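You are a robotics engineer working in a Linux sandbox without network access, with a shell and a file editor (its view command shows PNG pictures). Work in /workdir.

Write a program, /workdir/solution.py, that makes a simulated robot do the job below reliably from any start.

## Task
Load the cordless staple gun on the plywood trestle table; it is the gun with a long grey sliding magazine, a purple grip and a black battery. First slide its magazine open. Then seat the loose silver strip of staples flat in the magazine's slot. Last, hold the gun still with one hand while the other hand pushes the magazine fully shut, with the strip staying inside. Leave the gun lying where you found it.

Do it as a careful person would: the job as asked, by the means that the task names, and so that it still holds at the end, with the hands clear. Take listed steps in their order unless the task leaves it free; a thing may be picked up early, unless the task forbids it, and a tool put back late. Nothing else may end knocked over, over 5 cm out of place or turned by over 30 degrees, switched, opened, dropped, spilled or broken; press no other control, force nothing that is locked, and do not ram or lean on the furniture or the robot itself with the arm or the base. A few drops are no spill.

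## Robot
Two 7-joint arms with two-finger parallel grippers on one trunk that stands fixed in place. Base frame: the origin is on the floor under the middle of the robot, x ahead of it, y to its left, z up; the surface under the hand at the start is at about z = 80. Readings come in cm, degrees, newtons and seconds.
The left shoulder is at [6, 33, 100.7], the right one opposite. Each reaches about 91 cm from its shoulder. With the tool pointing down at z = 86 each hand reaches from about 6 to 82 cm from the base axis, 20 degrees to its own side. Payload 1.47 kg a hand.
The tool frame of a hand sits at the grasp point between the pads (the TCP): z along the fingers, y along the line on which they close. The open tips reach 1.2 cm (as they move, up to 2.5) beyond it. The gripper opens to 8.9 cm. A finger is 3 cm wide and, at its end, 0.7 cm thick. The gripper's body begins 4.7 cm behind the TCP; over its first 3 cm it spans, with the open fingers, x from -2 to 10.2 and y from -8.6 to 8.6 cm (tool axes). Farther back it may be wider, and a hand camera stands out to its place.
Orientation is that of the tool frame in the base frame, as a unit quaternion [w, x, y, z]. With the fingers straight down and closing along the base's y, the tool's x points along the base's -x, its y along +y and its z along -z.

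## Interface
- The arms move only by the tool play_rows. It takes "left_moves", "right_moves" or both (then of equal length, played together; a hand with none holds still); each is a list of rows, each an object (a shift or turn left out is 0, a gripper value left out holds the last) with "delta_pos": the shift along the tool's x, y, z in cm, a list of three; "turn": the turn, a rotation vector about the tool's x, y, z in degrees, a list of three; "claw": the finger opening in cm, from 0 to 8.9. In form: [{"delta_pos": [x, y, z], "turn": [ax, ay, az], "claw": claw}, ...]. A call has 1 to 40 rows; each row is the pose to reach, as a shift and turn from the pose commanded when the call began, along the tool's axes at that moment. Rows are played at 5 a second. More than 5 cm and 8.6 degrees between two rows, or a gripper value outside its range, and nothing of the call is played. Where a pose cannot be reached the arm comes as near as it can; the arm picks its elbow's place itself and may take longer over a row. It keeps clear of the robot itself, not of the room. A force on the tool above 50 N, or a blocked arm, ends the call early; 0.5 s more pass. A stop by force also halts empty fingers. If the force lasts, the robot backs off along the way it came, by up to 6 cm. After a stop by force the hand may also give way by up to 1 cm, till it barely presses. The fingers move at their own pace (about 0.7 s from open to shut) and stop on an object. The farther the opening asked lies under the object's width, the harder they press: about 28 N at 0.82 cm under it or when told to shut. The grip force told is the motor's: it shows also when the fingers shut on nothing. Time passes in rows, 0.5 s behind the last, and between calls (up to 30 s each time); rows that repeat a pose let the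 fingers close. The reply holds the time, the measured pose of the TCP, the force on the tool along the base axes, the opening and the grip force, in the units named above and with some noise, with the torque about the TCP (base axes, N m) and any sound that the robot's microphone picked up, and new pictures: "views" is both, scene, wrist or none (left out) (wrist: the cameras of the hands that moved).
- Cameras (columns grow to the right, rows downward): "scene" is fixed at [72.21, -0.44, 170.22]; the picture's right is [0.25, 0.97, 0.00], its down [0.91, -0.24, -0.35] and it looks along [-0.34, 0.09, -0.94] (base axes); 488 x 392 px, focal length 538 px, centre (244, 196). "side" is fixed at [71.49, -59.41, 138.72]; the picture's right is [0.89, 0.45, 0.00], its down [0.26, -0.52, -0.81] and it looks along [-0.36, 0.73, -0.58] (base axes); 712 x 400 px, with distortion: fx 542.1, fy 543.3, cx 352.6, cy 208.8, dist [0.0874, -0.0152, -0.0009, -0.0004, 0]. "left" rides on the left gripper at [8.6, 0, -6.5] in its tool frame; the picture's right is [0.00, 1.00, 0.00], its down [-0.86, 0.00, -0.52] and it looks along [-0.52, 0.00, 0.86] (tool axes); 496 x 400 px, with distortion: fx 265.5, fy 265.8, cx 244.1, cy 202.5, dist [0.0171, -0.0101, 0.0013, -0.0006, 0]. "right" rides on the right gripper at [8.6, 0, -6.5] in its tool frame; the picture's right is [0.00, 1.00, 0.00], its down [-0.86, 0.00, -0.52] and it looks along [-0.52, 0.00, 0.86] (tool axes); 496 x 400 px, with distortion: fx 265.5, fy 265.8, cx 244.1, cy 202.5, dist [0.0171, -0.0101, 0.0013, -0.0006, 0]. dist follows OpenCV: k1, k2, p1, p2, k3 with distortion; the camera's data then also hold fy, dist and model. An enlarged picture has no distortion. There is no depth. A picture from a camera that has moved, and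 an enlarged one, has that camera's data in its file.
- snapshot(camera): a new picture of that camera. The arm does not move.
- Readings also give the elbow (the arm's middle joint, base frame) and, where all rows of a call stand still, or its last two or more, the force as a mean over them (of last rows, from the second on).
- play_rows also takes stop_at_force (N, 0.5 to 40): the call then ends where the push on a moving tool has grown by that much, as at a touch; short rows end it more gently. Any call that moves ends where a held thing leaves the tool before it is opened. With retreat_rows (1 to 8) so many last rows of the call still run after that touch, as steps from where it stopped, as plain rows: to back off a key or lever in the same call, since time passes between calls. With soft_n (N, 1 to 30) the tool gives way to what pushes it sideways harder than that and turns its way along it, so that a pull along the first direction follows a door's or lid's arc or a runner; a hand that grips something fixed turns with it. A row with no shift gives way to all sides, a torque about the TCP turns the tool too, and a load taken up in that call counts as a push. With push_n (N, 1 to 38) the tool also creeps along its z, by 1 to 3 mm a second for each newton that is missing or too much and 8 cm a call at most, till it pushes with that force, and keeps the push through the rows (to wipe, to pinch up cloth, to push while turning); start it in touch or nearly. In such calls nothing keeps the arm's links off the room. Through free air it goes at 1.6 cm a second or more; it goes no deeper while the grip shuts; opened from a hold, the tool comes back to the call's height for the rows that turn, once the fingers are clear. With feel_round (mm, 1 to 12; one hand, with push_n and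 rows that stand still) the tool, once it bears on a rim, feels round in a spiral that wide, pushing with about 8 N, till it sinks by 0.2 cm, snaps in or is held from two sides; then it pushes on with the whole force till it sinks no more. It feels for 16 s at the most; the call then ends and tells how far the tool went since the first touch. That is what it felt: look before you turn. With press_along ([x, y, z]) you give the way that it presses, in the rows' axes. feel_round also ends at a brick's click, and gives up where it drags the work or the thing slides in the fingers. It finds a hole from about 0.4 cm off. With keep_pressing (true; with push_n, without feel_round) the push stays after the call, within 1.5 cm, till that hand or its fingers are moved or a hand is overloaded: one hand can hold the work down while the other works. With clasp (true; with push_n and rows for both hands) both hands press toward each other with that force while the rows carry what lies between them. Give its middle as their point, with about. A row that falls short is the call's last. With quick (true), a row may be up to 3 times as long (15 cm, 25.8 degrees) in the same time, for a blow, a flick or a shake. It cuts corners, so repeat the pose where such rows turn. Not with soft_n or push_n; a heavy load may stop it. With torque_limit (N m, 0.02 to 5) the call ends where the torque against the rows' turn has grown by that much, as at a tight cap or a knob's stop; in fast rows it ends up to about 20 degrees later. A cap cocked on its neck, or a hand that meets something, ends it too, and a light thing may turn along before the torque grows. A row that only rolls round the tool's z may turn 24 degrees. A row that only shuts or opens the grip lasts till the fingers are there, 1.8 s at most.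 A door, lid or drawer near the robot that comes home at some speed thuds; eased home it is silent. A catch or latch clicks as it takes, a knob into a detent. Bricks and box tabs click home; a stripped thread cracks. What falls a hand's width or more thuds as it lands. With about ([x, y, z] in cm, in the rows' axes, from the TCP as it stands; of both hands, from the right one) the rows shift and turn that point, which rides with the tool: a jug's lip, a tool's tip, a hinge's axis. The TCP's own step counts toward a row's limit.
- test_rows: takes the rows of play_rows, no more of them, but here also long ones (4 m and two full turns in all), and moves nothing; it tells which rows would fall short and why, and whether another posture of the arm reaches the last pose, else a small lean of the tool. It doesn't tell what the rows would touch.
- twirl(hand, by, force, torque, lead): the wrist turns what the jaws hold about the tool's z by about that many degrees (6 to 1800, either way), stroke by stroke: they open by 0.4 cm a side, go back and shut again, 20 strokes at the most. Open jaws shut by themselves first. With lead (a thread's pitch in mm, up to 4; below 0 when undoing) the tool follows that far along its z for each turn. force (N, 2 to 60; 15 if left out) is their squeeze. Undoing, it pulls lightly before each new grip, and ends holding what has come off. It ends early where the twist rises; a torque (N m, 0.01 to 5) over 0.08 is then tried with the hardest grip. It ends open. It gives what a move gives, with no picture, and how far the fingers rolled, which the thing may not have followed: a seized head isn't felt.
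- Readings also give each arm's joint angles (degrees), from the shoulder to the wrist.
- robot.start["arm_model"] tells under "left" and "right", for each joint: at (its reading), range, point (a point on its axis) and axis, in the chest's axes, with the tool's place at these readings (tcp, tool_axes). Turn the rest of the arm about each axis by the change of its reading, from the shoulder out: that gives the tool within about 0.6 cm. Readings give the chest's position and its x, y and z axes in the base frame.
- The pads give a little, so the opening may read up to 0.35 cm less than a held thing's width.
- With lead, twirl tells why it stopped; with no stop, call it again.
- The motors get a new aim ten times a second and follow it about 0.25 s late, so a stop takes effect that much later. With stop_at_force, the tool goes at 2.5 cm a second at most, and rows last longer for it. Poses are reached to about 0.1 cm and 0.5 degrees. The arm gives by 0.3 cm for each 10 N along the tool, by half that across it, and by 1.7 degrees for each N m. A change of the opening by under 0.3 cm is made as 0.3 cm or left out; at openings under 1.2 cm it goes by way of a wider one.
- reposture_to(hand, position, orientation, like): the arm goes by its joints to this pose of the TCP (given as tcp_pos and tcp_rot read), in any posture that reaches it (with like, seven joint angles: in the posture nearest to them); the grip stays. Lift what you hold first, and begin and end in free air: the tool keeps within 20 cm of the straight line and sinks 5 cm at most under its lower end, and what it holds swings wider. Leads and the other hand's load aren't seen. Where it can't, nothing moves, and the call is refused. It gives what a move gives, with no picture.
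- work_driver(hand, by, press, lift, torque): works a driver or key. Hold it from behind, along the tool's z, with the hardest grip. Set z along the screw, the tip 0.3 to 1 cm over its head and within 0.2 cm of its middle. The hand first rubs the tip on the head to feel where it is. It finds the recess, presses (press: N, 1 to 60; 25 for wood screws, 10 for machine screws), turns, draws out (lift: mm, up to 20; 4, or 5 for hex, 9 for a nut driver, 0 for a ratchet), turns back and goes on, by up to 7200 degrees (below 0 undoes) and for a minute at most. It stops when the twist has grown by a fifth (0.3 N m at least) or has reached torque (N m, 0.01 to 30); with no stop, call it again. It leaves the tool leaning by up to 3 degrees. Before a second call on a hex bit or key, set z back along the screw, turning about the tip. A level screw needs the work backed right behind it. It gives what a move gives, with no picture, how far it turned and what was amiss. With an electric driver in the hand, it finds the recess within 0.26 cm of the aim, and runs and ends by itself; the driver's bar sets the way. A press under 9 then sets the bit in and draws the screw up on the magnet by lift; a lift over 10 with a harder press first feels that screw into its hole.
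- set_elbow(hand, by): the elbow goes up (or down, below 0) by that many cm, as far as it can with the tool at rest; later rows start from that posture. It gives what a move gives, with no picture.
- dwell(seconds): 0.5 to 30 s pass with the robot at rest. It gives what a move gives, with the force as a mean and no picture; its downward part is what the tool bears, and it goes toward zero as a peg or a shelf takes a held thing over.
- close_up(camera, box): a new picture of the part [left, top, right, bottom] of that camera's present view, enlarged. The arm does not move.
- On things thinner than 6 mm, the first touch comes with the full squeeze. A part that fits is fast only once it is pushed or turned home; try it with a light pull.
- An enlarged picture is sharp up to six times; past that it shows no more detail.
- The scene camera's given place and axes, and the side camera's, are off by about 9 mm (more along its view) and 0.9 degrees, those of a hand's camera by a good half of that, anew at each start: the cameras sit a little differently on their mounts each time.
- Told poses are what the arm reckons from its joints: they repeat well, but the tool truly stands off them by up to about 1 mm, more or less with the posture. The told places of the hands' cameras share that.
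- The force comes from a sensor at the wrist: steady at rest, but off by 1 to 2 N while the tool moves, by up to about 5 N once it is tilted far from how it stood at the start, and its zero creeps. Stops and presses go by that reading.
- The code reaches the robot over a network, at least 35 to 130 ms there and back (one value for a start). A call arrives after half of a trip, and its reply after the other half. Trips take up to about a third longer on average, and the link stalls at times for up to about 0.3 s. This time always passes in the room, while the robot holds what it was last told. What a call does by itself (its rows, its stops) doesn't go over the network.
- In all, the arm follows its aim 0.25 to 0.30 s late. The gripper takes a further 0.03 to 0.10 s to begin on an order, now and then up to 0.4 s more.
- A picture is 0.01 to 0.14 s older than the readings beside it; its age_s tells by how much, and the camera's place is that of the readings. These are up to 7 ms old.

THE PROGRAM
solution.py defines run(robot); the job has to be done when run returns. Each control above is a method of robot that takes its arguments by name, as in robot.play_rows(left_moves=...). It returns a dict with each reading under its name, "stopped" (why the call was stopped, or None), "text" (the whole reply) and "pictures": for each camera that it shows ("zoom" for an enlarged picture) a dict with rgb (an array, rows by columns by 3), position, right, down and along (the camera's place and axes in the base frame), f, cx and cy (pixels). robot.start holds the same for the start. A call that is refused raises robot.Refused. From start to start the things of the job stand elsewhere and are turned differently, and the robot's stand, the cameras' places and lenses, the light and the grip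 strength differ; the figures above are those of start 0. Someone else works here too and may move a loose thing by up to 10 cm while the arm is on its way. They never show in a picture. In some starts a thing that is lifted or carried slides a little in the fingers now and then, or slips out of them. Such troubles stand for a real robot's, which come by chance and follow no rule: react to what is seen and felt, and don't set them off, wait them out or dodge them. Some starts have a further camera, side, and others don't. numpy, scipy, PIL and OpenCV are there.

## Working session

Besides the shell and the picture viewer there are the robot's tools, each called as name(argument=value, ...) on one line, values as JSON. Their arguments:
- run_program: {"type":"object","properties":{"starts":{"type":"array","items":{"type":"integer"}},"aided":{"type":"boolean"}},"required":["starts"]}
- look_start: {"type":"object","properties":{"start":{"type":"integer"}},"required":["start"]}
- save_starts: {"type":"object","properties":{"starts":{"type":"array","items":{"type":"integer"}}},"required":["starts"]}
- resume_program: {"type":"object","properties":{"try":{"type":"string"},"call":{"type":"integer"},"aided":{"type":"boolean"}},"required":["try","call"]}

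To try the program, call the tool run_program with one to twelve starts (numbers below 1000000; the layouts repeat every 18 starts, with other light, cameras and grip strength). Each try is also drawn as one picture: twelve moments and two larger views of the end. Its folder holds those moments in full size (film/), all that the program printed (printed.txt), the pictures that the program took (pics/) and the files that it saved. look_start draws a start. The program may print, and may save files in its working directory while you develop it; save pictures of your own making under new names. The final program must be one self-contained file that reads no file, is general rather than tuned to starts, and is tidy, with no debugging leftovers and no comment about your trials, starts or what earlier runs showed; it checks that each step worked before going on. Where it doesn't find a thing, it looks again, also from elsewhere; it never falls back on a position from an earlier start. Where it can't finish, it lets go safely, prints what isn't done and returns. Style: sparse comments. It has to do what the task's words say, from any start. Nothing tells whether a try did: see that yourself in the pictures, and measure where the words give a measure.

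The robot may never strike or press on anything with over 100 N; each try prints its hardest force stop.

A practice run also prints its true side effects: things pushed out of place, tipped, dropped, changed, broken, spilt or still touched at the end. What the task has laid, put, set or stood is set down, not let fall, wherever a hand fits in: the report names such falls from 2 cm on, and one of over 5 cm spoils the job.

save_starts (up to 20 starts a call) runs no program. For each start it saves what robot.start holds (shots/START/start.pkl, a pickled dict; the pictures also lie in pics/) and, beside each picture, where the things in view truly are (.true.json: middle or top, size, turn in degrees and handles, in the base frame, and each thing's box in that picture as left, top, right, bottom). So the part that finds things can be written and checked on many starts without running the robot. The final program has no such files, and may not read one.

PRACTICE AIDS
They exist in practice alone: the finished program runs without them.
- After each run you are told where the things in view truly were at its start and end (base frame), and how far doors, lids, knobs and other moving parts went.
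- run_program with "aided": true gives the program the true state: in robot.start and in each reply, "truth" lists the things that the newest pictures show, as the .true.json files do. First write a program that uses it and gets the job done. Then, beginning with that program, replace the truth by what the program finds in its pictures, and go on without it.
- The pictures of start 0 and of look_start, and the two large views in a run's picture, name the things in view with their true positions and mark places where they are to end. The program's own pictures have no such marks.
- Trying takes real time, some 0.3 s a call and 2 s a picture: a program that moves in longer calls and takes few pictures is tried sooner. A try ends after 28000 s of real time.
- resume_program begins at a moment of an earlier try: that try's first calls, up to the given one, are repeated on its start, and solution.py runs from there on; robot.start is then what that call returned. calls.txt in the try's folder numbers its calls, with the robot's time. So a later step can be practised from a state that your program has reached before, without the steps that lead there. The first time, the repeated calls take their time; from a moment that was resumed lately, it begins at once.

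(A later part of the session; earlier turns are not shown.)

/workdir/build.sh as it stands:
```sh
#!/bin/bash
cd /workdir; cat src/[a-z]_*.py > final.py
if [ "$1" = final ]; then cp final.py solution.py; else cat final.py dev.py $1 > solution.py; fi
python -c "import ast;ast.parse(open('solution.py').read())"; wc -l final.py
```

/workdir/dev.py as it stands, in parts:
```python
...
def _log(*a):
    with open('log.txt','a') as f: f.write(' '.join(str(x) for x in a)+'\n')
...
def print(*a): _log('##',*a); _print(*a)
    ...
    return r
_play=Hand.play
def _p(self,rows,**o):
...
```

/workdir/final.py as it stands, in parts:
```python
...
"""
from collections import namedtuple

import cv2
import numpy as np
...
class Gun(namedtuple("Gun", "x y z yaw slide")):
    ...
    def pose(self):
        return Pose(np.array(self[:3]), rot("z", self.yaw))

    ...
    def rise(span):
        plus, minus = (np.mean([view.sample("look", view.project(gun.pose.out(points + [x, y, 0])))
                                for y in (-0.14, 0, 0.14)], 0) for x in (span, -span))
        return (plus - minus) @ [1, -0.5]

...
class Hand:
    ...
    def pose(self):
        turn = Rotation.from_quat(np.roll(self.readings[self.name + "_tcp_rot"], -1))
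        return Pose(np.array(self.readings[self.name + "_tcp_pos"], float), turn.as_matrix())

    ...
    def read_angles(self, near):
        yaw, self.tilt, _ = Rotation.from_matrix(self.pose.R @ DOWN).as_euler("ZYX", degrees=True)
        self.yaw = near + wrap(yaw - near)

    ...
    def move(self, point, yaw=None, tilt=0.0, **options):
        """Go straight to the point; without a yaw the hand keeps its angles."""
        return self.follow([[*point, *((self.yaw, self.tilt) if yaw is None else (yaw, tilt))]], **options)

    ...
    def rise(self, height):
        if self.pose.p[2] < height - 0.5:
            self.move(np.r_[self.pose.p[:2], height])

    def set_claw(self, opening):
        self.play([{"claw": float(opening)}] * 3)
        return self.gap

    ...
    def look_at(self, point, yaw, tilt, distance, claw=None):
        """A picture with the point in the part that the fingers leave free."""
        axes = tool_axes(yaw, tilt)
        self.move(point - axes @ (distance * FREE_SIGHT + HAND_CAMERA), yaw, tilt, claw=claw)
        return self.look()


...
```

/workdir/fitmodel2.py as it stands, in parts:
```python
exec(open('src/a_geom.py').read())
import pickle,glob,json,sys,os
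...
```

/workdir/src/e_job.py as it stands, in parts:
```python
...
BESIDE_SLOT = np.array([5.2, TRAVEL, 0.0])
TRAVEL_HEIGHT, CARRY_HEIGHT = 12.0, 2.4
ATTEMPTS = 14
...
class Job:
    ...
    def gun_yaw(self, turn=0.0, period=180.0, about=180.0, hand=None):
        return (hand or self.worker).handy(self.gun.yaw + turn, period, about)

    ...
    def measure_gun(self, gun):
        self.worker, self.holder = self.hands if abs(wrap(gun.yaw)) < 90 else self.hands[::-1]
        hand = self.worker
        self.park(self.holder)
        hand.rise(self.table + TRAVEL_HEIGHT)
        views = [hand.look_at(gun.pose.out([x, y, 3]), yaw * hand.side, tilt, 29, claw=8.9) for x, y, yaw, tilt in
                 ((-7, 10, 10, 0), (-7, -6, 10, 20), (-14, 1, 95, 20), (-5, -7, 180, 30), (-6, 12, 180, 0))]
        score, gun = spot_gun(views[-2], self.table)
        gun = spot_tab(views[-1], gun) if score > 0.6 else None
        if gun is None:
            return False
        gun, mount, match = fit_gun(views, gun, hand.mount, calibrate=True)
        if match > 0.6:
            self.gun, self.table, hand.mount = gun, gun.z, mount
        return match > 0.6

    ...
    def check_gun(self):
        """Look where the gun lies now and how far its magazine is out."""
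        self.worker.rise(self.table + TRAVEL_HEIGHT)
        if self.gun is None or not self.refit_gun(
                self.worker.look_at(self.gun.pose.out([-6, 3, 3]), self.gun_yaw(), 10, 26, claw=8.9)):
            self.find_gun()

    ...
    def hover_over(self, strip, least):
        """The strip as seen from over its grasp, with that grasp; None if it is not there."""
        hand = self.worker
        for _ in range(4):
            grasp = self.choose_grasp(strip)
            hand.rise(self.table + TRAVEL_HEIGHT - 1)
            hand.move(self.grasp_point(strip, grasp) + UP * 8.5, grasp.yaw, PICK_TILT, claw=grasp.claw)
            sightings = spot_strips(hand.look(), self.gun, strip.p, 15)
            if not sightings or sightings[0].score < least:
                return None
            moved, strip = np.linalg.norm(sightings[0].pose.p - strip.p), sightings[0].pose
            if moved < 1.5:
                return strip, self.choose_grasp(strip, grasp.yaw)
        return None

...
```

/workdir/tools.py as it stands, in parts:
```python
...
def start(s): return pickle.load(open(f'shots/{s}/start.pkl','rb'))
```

View /workdir/runs/025_start26/film.png

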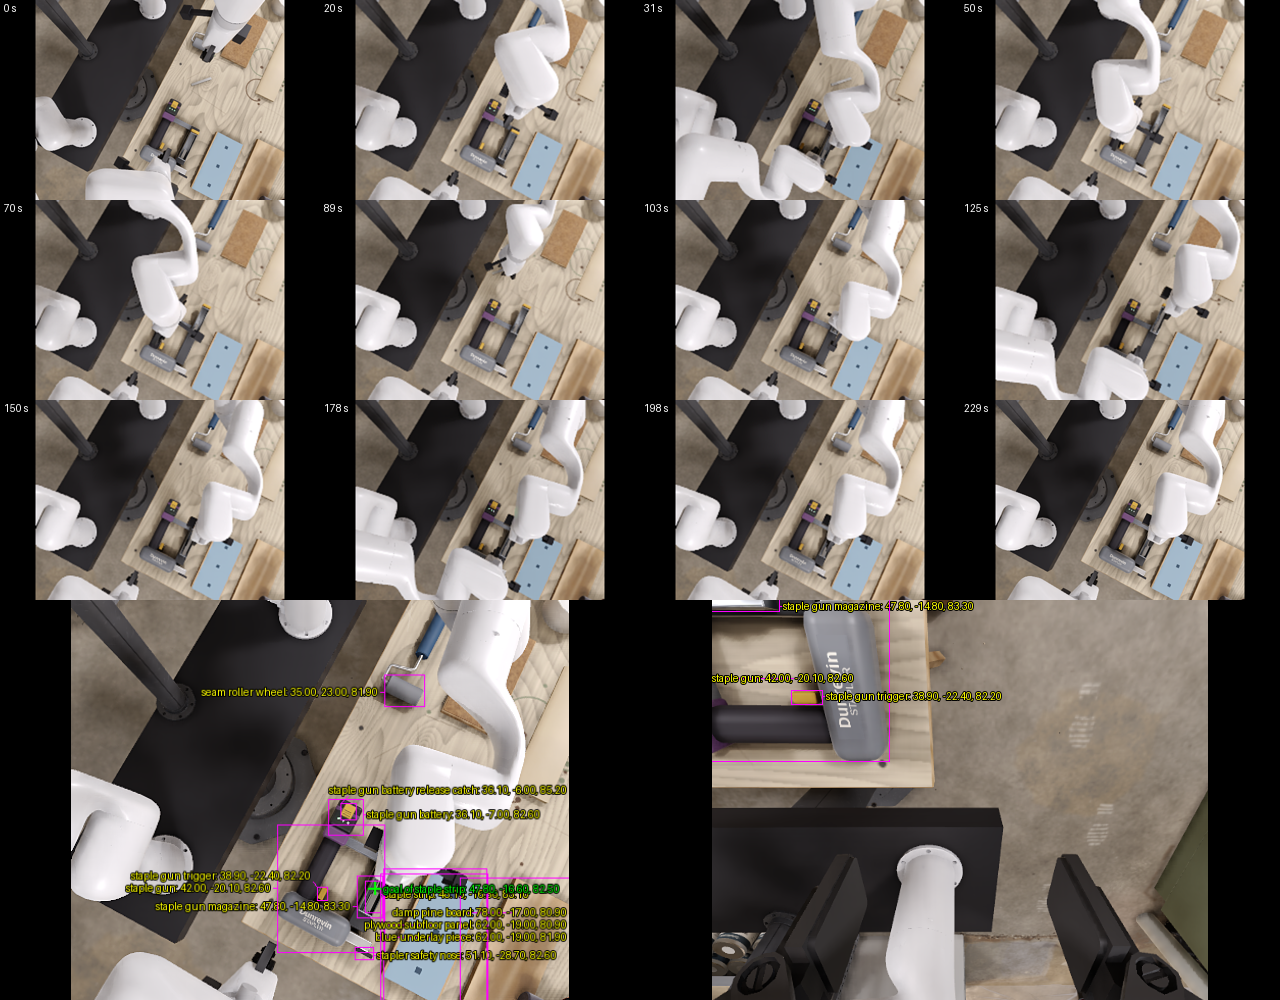

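```bash
cd /workdir && cat > tj.py <<'E'
import pickle,sys,numpy as np
np.set_printoptions(linewidth=200,suppress=True)
J=pickle.load(open(sys.argv[1]+'/joints.pkl','rb'))
last=None
for n,f,q,mg,p,yaw in J[int(sys.argv[2]):int(sys.argv[3])]:
    if n=='left': print(f[:16].ljust(16),np.round(q).astype(int),'min',int(mg.min()),'j',mg.argmin()+1,np.round(p).astype(int),int(yaw))
E
python tj.py runs/025_start26 0 75; python - <<'E'
import pickle,glob,numpy as np
f=glob.glob('/workdir/shots/*/start.pkl')[0]
s=pickle.load(open(f,'rb')); print(s['arm_model']['left']); 
E
grep -m2 'out of reach' runs/025_start26/log.txt | cut -c1-500
```

```text
measure_gun      [  54   10   -5   92    1   78 -121] min 53 j 7 [ 41  -7 104] 0
measure_gun      [  47   56    0   21   12  110 -119] min 24 j 4 [ 45 -17 103] 9
measure_gun      [ 48  -9   6 122  15  50 -40] min 58 j 4 [ 33  -9 103] 10
measure_gun      [ 64  24  14  84 -38  70  90] min 85 j 7 [ 32 -24 101] 94
measure_gun      [38  8 10 95 -2 78 49] min 86 j 4 [ 41  -5 104] 180
hold_gun         [39 30  9 84 -5 66 49] min 87 j 4 [ 48 -11  92] 180
take_tab         [40 32  9 87 -6 62 50] min 86 j 2 [ 48 -11  89] 179
take_tab         [40 33  9 88 -6 60 50] min 85 j 2 [ 48 -11  87] 179
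take_tab         [40 33  9 88 -6 60 50] min 85 j 2 [ 48 -11  87] 179
open_magazine    [ 32  20   8 108  -3  53  41] min 73 j 4 [48 -1 87] 179
open_magazine    [ 31  18   8 110  -3  52  40] min 70 j 4 [48  0 87] 179
let_go           [ 31  18   8 110  -3  52  40] min 70 j 4 [48  0 87] 179
let_go           [ 31  15   8 106  -2  59  39] min 74 j 4 [48  0 92] 179
check_gun        [ 47  15  15  93 -14  68  65] min 87 j 4 [ 38 -15 101] 179
strip_searches   [ 38 -27   7 129 -12  64  50] min 51 j 4 [ 37   8 108] 179
hover_over       [  70   -4  -42  128   12   57 -105] min 52 j 4 [42  9 92] 180
hover_over       [  70   -2  -42  128   12   57 -112] min 53 j 4 [42 10 91] 52
pick_strip       [  70    1  -42  129   15   55 -116] min 52 j 4 [42  9 89] 46
pick_strip       [  68    7  -41  131   22   49 -122] min 49 j 4 [42 10 85] 45
let_go           [  68   -2  -40  127   12   59 -113] min 54 j 4 [42 10 92] 45
check_gun        [ 82  13 -27  99  -3  63  51] min 82 j 4 [ 38 -13 100] 45
check_gun        [ 83  16 -27  94  -1  67  58] min 87 j 4 [ 38 -15 101] 173
look_into_slot   [ 81  10 -30 120 -13  41  61] min 60 j 4 [41 -7 91] 180
strip_searches   [ 81   9 -30 119 -13  43  61] min 61 j 4 [42 -7 92] 179
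strip_searches   [ 83 -42 -58 136 -20  59 -51] min 44 j 4 [42 16 99] 179
hover_over       [101 -39 -62 143 -25  60 -75] min 37 j 4 [33 10 91] 90
pick_strip       [103 -38 -66 145 -27  56 -76] min 36 j 4 [33 10 89] 46
pick_strip       [108 -33 -75 148 -28  47 -78] min 32 j 4 [33 10 85] 46
pick_strip       [109 -32 -77 149 -28  45 -78] min 32 j 4 [33 10 84] 46
pick_strip       [111 -30 -80 150 -28  42 -78] min 31 j 4 [33 10 83] 46
pick_strip       [110 -31 -79 150 -28  42 -78] min 31 j 4 [33 10 83] 46
pick_strip       [110 -31 -79 150 -28  42 -78] min 31 j 4 [33 10 83] 46
fetch_strip      [ 171  -45 -123   98  -35   50  -32] min 4 j 1 [53 -6 85] 46
seat_strip       [176 -66 -96  86 -66  94 -10] min 0 j 1 [48 -7 88] 90
seat_strip       [175 -66 -96  87 -67  93 -10] min 0 j 1 [48 -7 87] 90
seat_strip       [175 -66 -96  87 -67  93 -10] min 0 j 1 [48 -7 87] 90
check_gun        [175 -66 -93  85 -67  97 -11] min 0 j 1 [48 -7 90] 90
check_gun        [176 -52 -89  92 -59  87  70] min 0 j 1 [ 40 -13  99] 90
look_into_slot   [161 -49 -91 115 -69  74  95] min 13 j 1 [41 -7 91] 161
feel_slot        [168 -66 -90  92 -66  88 -10] min 7 j 1 [48 -7 90] 180
feel_slot        [167 -68 -92  95 -68  86  -9] min 7 j 1 [48 -6 87] 90
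feel_slot        [167 -68 -94  96 -69  84  -9] min 7 j 1 [48 -7 86] 90
feel_slot        [168 -65 -90  92 -65  89 -10] min 7 j 1 [48 -7 91] 90
hold_gun         [155 -52 -93 103 -54  80  74] min 20 j 1 [48  0 92] 90
take_tab         [156 -55 -96 104 -56  77  75] min 18 j 1 [48  0 89] 180
take_tab         [156 -56 -97 106 -58  75  76] min 19 j 1 [48  0 87] 180
take_tab         [156 -56 -97 106 -58  75  76] min 19 j 1 [48  0 87] 180
shut_magazine    [175 -76 -88  86 -76  93  82] min 0 j 1 [ 48 -10  87] 180
shut_magazine    [175 -76 -88  86 -76  93  82] min 0 j 1 [ 48 -10  87] 180
shut_magazine    [175 -72 -91  86 -72  90  82] min 0 j 1 [ 48 -10  87] 180
shut_magazine    [175 -73 -90  86 -73  91  82] min 0 j 1 [ 48 -10  87] 180
let_go           [175 -73 -90  86 -73  91  82] min 0 j 1 [ 48 -10  87] 180
let_go           [175 -73 -90  86 -72  92  82] min 0 j 1 [ 48 -10  88] 180
check_gun        [175 -72 -89  85 -72  92  82] min 0 j 1 [ 48 -10  89] 180
check_gun        [175 -66 -93  87 -67  88  83] min 0 j 1 [ 47 -10  90] 181
let_go           [175 -64 -93  86 -65  88  82] min 0 j 1 [ 47 -10  91] 181
check_gun        [175 -64 -93  86 -65  89  82] min 0 j 1 [ 48 -10  92] 181
check_gun        [175 -63 -92  86 -64  89  83] min 0 j 1 [ 47 -10  93] 182
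look_into_slot   [176 -62 -93  87 -65  89  84] min 0 j 1 [ 47 -11  92] 182
{'at': [83.96, -34.09, -50.56, 124.62, -26.14, 79.77, -136.2], 'range': [[-175.0, 175.0], [-116.0, 118.0], [-175.0, 175.0], [-3.0, 181.0], [-175.0, 175.0], [-95.0, 178.0], [-175.0, 175.0]], 'point': [[6.0, 33.0, 0.0], [6.0, 33.0, 0.0], [4.27, 49.33, 24.27], [8.59, 47.01, 26.13], [36.2, 25.32, 26.9], [36.2, 25.32, 26.9], [41.7, 20.07, 17.2]], 'axis': [[0.0, 0.0, -1.0], [0.9944, 0.1053, 0.0], [0.059, -0.5574, -0.8282], [0.5644, 0.7029, -0.4329], [-0.7111, 0.6803, 0.1776], [0.6914, 0.7225, 0.0008], [-0.0006, -0.0006, 1.0]], 'slides': [False, False, False, False, False, False, False], 'tcp': [41.7, 20.08, 2.22], 'tool_axes': [[-1.0, -0.001, -0.0006], [-0.001, 1.0, 0.0006], [0.0006, 0.0006, -1.0]]}
t10.5 left {} [45.19, -16.85, 103.21] F [-0.3, 0.0, -0.5] gap 8.89 None ['left hand out of reach, approached as far as the arm can: row 4 (row 4: the arm is stretched; short by 2.4 cm and 3.0 degrees)'] 
t104.3 left {} [47.89, -6.59, 90.01] F [-0.4, -0.4, -0.2] gap 2.2 None ['left hand out of reach, approached as far as the arm can: row 2 (row 2: joint 1 at its end (1 is at the shoulder); short by 2.0 cm and 0.0 degrees)'] 
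```

```bash
cd /workdir && python - <<'E'
import pickle,glob,numpy as np,collections
np.set_printoptions(linewidth=200,suppress=True)
for d in sorted(glob.glob('runs/02[45]*')):
    J=pickle.load(open(d+'/joints.pkl','rb'))
    out=[]
    for h in('left','right'):
        M=np.array([mg for n,f,q,mg,p,y in J if n==h]); out.append(np.round(M.min(0)).astype(int))
    q=[q for n,f,q,mg,p,y in J if n=='left' and f=='shut_magazine'][-1]
    q0=[q for n,f,q,mg,p,y in J if n=='left' and f=='take_tab'][0]
    print(d[-7:],*out,np.round(q0).astype(int),np.round(q).astype(int))
E
```

```text
start18 [111  64 128  27 138  66  42] [134  76 147  46 158  95 140] [32 26  6 96 -3 58 37] [ 51  29 -17  94   9  58  32]
start19 [ 90  62 144  24 137  68  53] [129  74 140  35 152  93 141] [42 31  6 88 -4 61 49] [ 66  36 -25  86  16  62  39]
start20 [ 55  63  86  26 125  68  32] [151  79 161  46 167  93 133] [ 52  32 -15  86   9  63  34] [ 84  55 -66  83  50  75  15]
start21 [ 98  63 140  24 136  66  42] [136  76 148  46 159  94 139] [22 27 17 96 -9 59 42] [ 61  31 -29  95  17  59  27]
start22 [ 28  63  74  27 137  64  44] [161  79 158  41 172  94 130] [ 40  18  -1 107   0  54  39] [ 90  35 -58 105  33  60  19]
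start23 [ 87  64 124  28 143  70  43] [152  77 160  46 166  92 132] [38 40 -2 73  1 67 36] [ 60  49 -37  69  28  71  25]
start24 [ 60  53 108  11 132  71  58] [141  76 150  35 159  92 135] [ 31  33  20  88 -12  62  54] [ 80  43 -46  84  31  67  30]
start25 [ 93  62 139  19 139  69  52] [136  76 148  45 159  94 138] [40 39  6 75 -4 67 45] [ 61  45 -27  71  19  69  34]
start26 [-1 40 52 24 99 68 54] [151  78 154  34 162  96 129] [40 32  9 87 -6 62 50] [175 -73 -90  86 -73  91  82]
start27 [102  62 140  23 142  66  36] [134  75 147  46 158  95 140] [40 34 -9 84  6 62 30] [ 54  39 -28  82  19  64  24]
start28 [102  65 150  28 145  72  51] [137  76 149  46 159  94 138] [45 39 -3 74  2 66 42] [ 56  44 -18  72  13  67  38]
start29 [ 72  63 105  25 135  65  34] [152  79 162  45 168  94 134] [ 44  35 -13  83   8  64  28] [ 67  46 -48  81  35  69  16]
```

```bash
cd /workdir && sed -n '1p;38,80p' runs/025_start26/calls.txt | cut -c1-110; cat x4.py | head -30
```

```text
1 4.5 s play_rows
38 63.9 s play_rows
39 64.0 s snapshot
40 65.2 s play_rows
41 69.6 s play_rows
42 70.6 s play_rows
43 70.7 s snapshot
44 72.4 s play_rows
45 72.4 s snapshot
46 73.4 s play_rows
47 76.8 s play_rows
48 76.9 s snapshot
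49 80.3 s play_rows
50 80.3 s snapshot
51 82.4 s play_rows
52 85.2 s play_rows
53 85.2 s snapshot
54 86.5 s play_rows
55 88.7 s play_rows
56 89.7 s play_rows
57 89.8 s snapshot
58 91.5 s play_rows
59 96.9 s play_rows
60 97.0 s snapshot
61 99.7 s play_rows
62 101.9 s play_rows
63 103.3 s play_rows
64 104.3 s play_rows
65 107.3 s play_rows
66 107.3 s snapshot
67 109.0 s play_rows
68 109.0 s snapshot
69 112.6 s play_rows
70 114.6 s play_rows
71 118.6 s play_rows
72 119.8 s play_rows
73 123.2 s play_rows
74 125.0 s play_rows
75 126.2 s play_rows
76 126.3 s snapshot
77 128.9 s play_rows
78 130.5 s play_rows
79 130.5 s snapshot
80 131.6 s play_rows

def _experiment(robot):
    job=Job(robot); h=job.worker
    for k in range(5):
        try:
            job.check_gun(); job.open_magazine(); job.look_into_slot()
            if job.covered: job.uncover_strip(); job.open_magazine()
            job.seat_strip(job.check_hold(job.fetch_strip())); break
        except Setback as e: _log('EXP',e); job.let_go()
    job.look_into_slot()
    gun=job.gun; floor=np.r_[gun.pose.out([0,gun.slide,0])[:2],job.table+SLOT_FLOOR-.2]
    for side,y,a,l in ((1,0,0.4,.8),(-1,3,-.1,1.2),(-1,-2,0.1,1.0),(-1,0,0.3,.9),(1,3,-.1,1.2)):
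        front=-side*gun.pose.R[:,0]
        h.reach(floor+UP*(TIP+5),job.gun_yaw(90,about=100),claw=3.6)
        job.stroke(floor-front*a+gun.pose.R[:,1]*y,front,-l,3.6)
        job.look_into_slot()
    job.let_go(); h.rise(100)
```

```bash
cd /workdir && cat > x5.py <<'E'

def _experiment(robot):
    job=Job(robot); h=job.worker
    def show(w,r=None):
        if r: h.readings.update(r)
        R=h.readings; _log('X',w,R['t'],np.round(R['left_joint angles']),R['left_tcp_pos'],R['left_elbow'],R['stopped'],R['text'][:260].replace('\n',' | ') if r else '')
    show('start')
    show('elbow',robot.set_elbow(hand='left',by=30))
    p=h.pose.p
    az=-np.degrees(np.arctan2(p[1]-33,p[0]-6)); h.read_angles(120)
    try: show('rep',robot.reposture_to(hand='left',position=[*p[:2],98.],orientation=h.readings['left_tcp_rot'],like=[az,10,0,100,0,65,az+h.yaw-180]))
    except robot.Refused as e: _log('X refused',e)
E
./build.sh x5.py
```

```text
986 final.py
```

resume_program(try="025_start26", call=50)

```text
start 26: the program ran to its end; ended at 84 s after 2 calls; force stops 0; side effects: none; picture: runs/026_start26/film.png
truly, at the start (base frame, cm): staple gun magazine middle [47.9, -15.7, 83.3], slid to 0.0 (shut 0.0, open 11.0); staple strip middle [41.7, 9.0, 80.4], turned 46.0 degrees; staple gun magazine top [47.9, -17.5, 82.5], turned 90.0 degrees; staple gun middle [42.2, -19.6, 82.6], turned -180.0 degrees; staple gun trigger middle [39.0, -22.0, 82.2], slid to -0.0 (shut 0.0, open 0.7); stapler safety nose middle [51.3, -28.2, 82.6], slid to -0.0 (shut 0.0, open 0.8); staple gun battery release catch middle [36.1, -5.6, 85.2], turned to -0.0 degrees (shut 0.0, open 10.0); staple gun battery middle [36.1, -6.6, 82.6], turned -180.0 degrees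; seam roller wheel middle [35.0, 23.0, 81.9], turned to 0.0 degrees (shut 0.0, open 360.0); blue underlay piece middle [62.0, -19.0, 81.9], turned 90.0 degrees; plywood subfloor panel middle [62.0, -19.0, 80.9], turned 90.0 degrees; blistered cork panel middle [50.0, 35.0, 80.7], turned 90.0 degrees; seam roller middle [32.9, 36.3, 81.5], turned 90.0 degrees
truly, at the end (base frame, cm): staple gun magazine middle [47.8, -4.7, 83.3], slid to 11.0 (shut 0.0, open 11.0); staple strip middle [32.4, 9.8, 80.4], turned 47.0 degrees; staple gun magazine top [47.8, -6.4, 82.5], turned 90.0 degrees; staple gun middle [42.1, -19.6, 82.6], turned -180.0 degrees; staple gun battery release catch middle [36.0, -5.6, 85.2], turned to -0.0 degrees (shut 0.0, open 10.0); seam roller wheel middle [35.0, 23.0, 81.9], turned to 0.0 degrees (shut 0.0, open 360.0); staple gun battery middle [36.0, -6.6, 82.6], turned -180.0 degrees; staple gun trigger middle [39.0, -22.0, 82.2], slid to -0.0 (shut 0.0, open 0.7); stapler safety nose middle [51.2, -28.2, 82.6], slid to -0.0 (shut 0.0, open 0.8); seam roller middle [32.9, 36.3, 81.5], turned 90.0 degrees; blistered cork panel middle [50.0, 35.0, 80.7], turned 90.0 degrees; blue underlay piece middle [62.0, -19.0, 81.9], turned 90.0 degrees; plywood subfloor panel middle [62.0, -19.0, 80.9], turned 90.0 degrees; bare baseboard piece middle [67.9, 30.0, 80.6], turned 90.0 degrees
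truly, parts that move: staple gun magazine slides from 0 (shut) to 110 (open) mm: 0 at the start, 0 to 110 on the way, 110 at the end; staple gun trigger slides from 0 (shut) to 7 (open) mm: -0 at the start, -0 to -0 on the way, -0 at the end; stapler safety nose slides from 0 (shut) to 8 (open) mm: -0 at the start, -0 to -0 on the way, -0 at the end; staple gun battery release catch turns from 0 (shut) to 10 (open) degrees: -0 at the start, -0 to -0 on the way, -0 at the end; seam roller wheel turns from 0 (shut) to 360 (open) degrees: 0 at the start, 0 to 0 on the way, 0 at the end
```

resume_program(try="025_start26", call=64)

```text
start 26: the program ran to its end; ended at 108 s after 2 calls; force stops 0; side effects: none; picture: runs/027_start26/film.png
truly, at the start (base frame, cm): staple gun magazine middle [47.9, -15.7, 83.3], slid to 0.0 (shut 0.0, open 11.0); staple strip middle [41.7, 9.0, 80.4], turned 46.0 degrees; staple gun magazine top [47.9, -17.5, 82.5], turned 90.0 degrees; staple gun middle [42.2, -19.6, 82.6], turned -180.0 degrees; staple gun trigger middle [39.0, -22.0, 82.2], slid to -0.0 (shut 0.0, open 0.7); stapler safety nose middle [51.3, -28.2, 82.6], slid to -0.0 (shut 0.0, open 0.8); staple gun battery release catch middle [36.1, -5.6, 85.2], turned to -0.0 degrees (shut 0.0, open 10.0); staple gun battery middle [36.1, -6.6, 82.6], turned -180.0 degrees; seam roller wheel middle [35.0, 23.0, 81.9], turned to 0.0 degrees (shut 0.0, open 360.0); blue underlay piece middle [62.0, -19.0, 81.9], turned 90.0 degrees; plywood subfloor panel middle [62.0, -19.0, 80.9], turned 90.0 degrees; blistered cork panel middle [50.0, 35.0, 80.7], turned 90.0 degrees; seam roller middle [32.9, 36.3, 81.5], turned 90.0 degrees
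truly, at the end (base frame, cm): staple gun magazine middle [47.6, -4.7, 83.3], slid to 10.95 (shut 0.0, open 11.0); staple strip middle [47.9, -6.5, 83.1], turned 90.0 degrees; staple gun magazine top [47.6, -6.5, 82.5], turned 91.0 degrees; staple gun middle [42.0, -19.6, 82.6], turned -179.0 degrees; staple gun battery release catch middle [35.8, -5.6, 85.2], turned to -0.0 degrees (shut 0.0, open 10.0); staple gun battery middle [35.8, -6.6, 82.6], turned -179.0 degrees; staple gun trigger middle [38.9, -22.0, 82.2], slid to -0.0 (shut 0.0, open 0.7); blue underlay piece middle [62.0, -19.0, 81.9], turned 90.0 degrees; plywood subfloor panel middle [62.0, -19.0, 80.9], turned 90.0 degrees; stapler safety nose middle [51.2, -28.1, 82.6], slid to -0.0 (shut 0.0, open 0.8); seam roller wheel middle [35.0, 23.0, 81.9], turned to 0.0 degrees (shut 0.0, open 360.0); damp pine board middle [78.0, -17.0, 80.9], turned 90.0 degrees
truly, parts that move: staple gun magazine slides from 0 (shut) to 110 (open) mm: 0 at the start, 0 to 110 on the way, 109.5 at the end; staple gun trigger slides from 0 (shut) to 7 (open) mm: -0 at the start, -0 to -0 on the way, -0 at the end; stapler safety nose slides from 0 (shut) to 8 (open) mm: -0 at the start, -0 to -0 on the way, -0 at the end; staple gun battery release catch turns from 0 (shut) to 10 (open) degrees: -0 at the start, -0 to -0 on the way, -0 at the end; seam roller wheel turns from 0 (shut) to 360 (open) degrees: 0 at the start, 0 to 0 on the way, 0 at the end
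```

```bash
cd /workdir && grep -h '^X' runs/026*/log.txt runs/027*/log.txt | cut -c1-420
```

```text
X start 80.3 [101. -39. -62. 143. -25.  60. -75.] [32.7, 10.11, 91.2] [13.69, 48.31, 125.0] None 
X elbow 81.6 [ 75. -22. -39. 144.  -2.  55. -94.] [32.71, 10.09, 91.24] [7.19, 41.01, 129.29] None t: 81.6 | left_tcp_pos: [32.71, 10.09, 91.24] | left_tcp_rot: [-0.098, -0.391, 0.914, -0.041] | left_wrist_force: [0.1, -0.1, 0.2] | left_wrist_torque: [0.01, 0.01, -0.01] | left_finger_gap: 2.95 | left_gripper_force: 0.1 | left_joint angles: [74.6, -22.4, -39.0, 144.4, -2.
X rep 83.6 [  13.  -23.   18.  136.   20.   70. -112.] [32.65, 10.1, 98.01] [-1.02, 33.0, 129.6] None t: 83.6 | left_tcp_pos: [32.65, 10.1, 98.01] | left_tcp_rot: [-0.097, -0.392, 0.914, -0.04] | left_wrist_force: [0.4, -0.1, 0.0] | left_wrist_torque: [0.01, 0.04, -0.01] | left_finger_gap: 2.95 | left_gripper_force: 0.0 | left_joint angles: [13.0, -23.0, 18.0, 136.1, 19.8, 
X start 104.3 [175. -66. -93.  85. -67.  97. -11.] [47.88, -6.59, 90.0] [33.21, 30.0, 112.51] None 
X elbow 105.2 [175. -66. -93.  85. -67.  97. -11.] [47.89, -6.6, 90.0] [33.21, 30.0, 112.51] None t: 105.2 | left_tcp_pos: [47.89, -6.6, 90.0] | left_tcp_rot: [-0.044, 0.707, -0.704, -0.046] | left_wrist_force: [-0.3, -0.5, -0.1] | left_wrist_torque: [0.08, -0.06, -0.02] | left_finger_gap: 2.2 | left_gripper_force: 0.1 | left_joint angles: [175.2, -65.8, -92.8, 84.8, -6
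X rep 108.4 [ 48.  25.  -3.  81.  -4.  79. -44.] [47.91, -6.61, 97.91] [17.69, 20.4, 124.99] None t: 108.4 | left_tcp_pos: [47.91, -6.61, 97.91] | left_tcp_rot: [-0.044, 0.707, -0.704, -0.045] | left_wrist_force: [-0.1, -0.1, 0.2] | left_wrist_torque: [0.01, -0.02, -0.02] | left_finger_gap: 2.2 | left_gripper_force: 0.1 | left_joint angles: [48.0, 25.1, -3.4, 80.8, -3.7
```

```bash
cd /workdir && python - <<'E'
import pickle,glob,numpy as np
for f in sorted(glob.glob('/workdir/shots/*/start.pkl'))[:6]:
    s=pickle.load(open(f,'rb')); print(s['chest position'],s['arm_model']['right']['point'][0],s['arm_model']['right']['axis'][0],s['arm_model']['right']['axis'][6])
s=open('src/d_hand.py').read()
s=s.replace('''    def set_claw(self''','''    def unwind(self, height):
        """Turning the tool swings the elbow aside until the shoulder runs out of range. Put it back on top."""
        if abs(self.readings[self.name + "_joint angles"][2]) < 40:
            return
        here = self.pose.p
        x, y, _ = here - self.readings["arm_model"][self.name]["point"][0]
        bearing = -self.side * np.degrees(np.arctan2(y, x))
        roll = np.clip(bearing + self.side * self.yaw - 180, -170, 170)
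        self.rise(height)
        with suppress(self.robot.Refused):
            self.readings.update(self.robot.reposture_to(
                hand=self.name, position=[*here[:2], max(here[2], height)],
                orientation=self.readings[self.name + "_tcp_rot"], like=[bearing, 10, 0, 100, 0, 65, roll]))
        self.move(here)

    def set_claw(self''')
open('src/d_hand.py','w').write(s)
s=open('src/a_geom.py').read()
s=s.replace('from collections import namedtuple\n','from collections import namedtuple\nfrom contextlib import suppress\n')
open('src/a_geom.py','w').write(s)
s=open('src/e_job.py').read()
s=s.replace('TRAVEL_HEIGHT, CARRY_HEIGHT = 12.0, 2.4','FREE_HEIGHT, TRAVEL_HEIGHT, CARRY_HEIGHT = 17.0, 12.0, 2.4')
s=s.replace('''        self.worker.rise(self.table + TRAVEL_HEIGHT)
        if self.gun is None or''','''        self.worker.rise(self.table + TRAVEL_HEIGHT)
        self.worker.unwind(self.table + FREE_HEIGHT)
        if self.gun is None or''')
s=s.replace('''PICK_TILT, claw=grasp.claw)
            sightings =''','''PICK_TILT, claw=grasp.claw)
            hand.unwind(self.table + FREE_HEIGHT)
            sightings =''')
s=s.replace('''            hand.rise(self.table + TRAVEL_HEIGHT)
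            view = hand.look_at(point, self.gun_yaw(turn''','''            hand.rise(self.table + TRAVEL_HEIGHT)
            hand.unwind(self.table + FREE_HEIGHT)
            view = hand.look_at(point, self.gun_yaw(turn''')
open('src/e_job.py','w').write(s)
s=open('dev.py').read()
s=s.replace("_play=Hand.play","""_uw=Hand.unwind
def _u(self,h):
    a=list(self.readings[self.name+'_joint angles']); _uw(self,h); b=self.readings[self.name+'_joint angles']
    if abs(a[2])>=40: _log(f"t{self.readings['t']} unwind",np.round(a).astype(int),np.round(b).astype(int))
Hand.unwind=_u
_play=Hand.play""")
open('dev.py','w').write(s)
E
./build.sh; grep -n unwind final.py
```

```text
[0.02, -0.01, 100.71] [6.0, -33.0, 0.0] [0.0, 0.0, 1.0] [0.0, -0.0002, -1.0]
[0.0, 0.01, 100.7] [6.0, -33.0, 0.0] [0.0, 0.0, 1.0] [0.0002, -0.0001, -1.0]
[-0.01, -0.01, 100.71] [6.0, -33.0, 0.0] [0.0, 0.0, 1.0] [-0.0003, 0.0006, -1.0]
[-0.0, 0.03, 100.71] [6.0, -33.0, 0.0] [0.0, 0.0, 1.0] [0.0021, 0.0008, -1.0]
[-0.0, -0.0, 100.69] [6.0, -33.0, 0.0] [0.0, 0.0, 1.0] [0.0013, -0.0006, -1.0]
[-0.01, -0.0, 100.69] [6.0, -33.0, 0.0] [0.0, 0.0, 1.0] [-0.0006, -0.0009, -1.0]
1005 final.py
536:    def unwind(self, height):
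656:        self.worker.unwind(self.table + FREE_HEIGHT)
745:            hand.unwind(self.table + FREE_HEIGHT)
772:            hand.unwind(self.table + FREE_HEIGHT)
```

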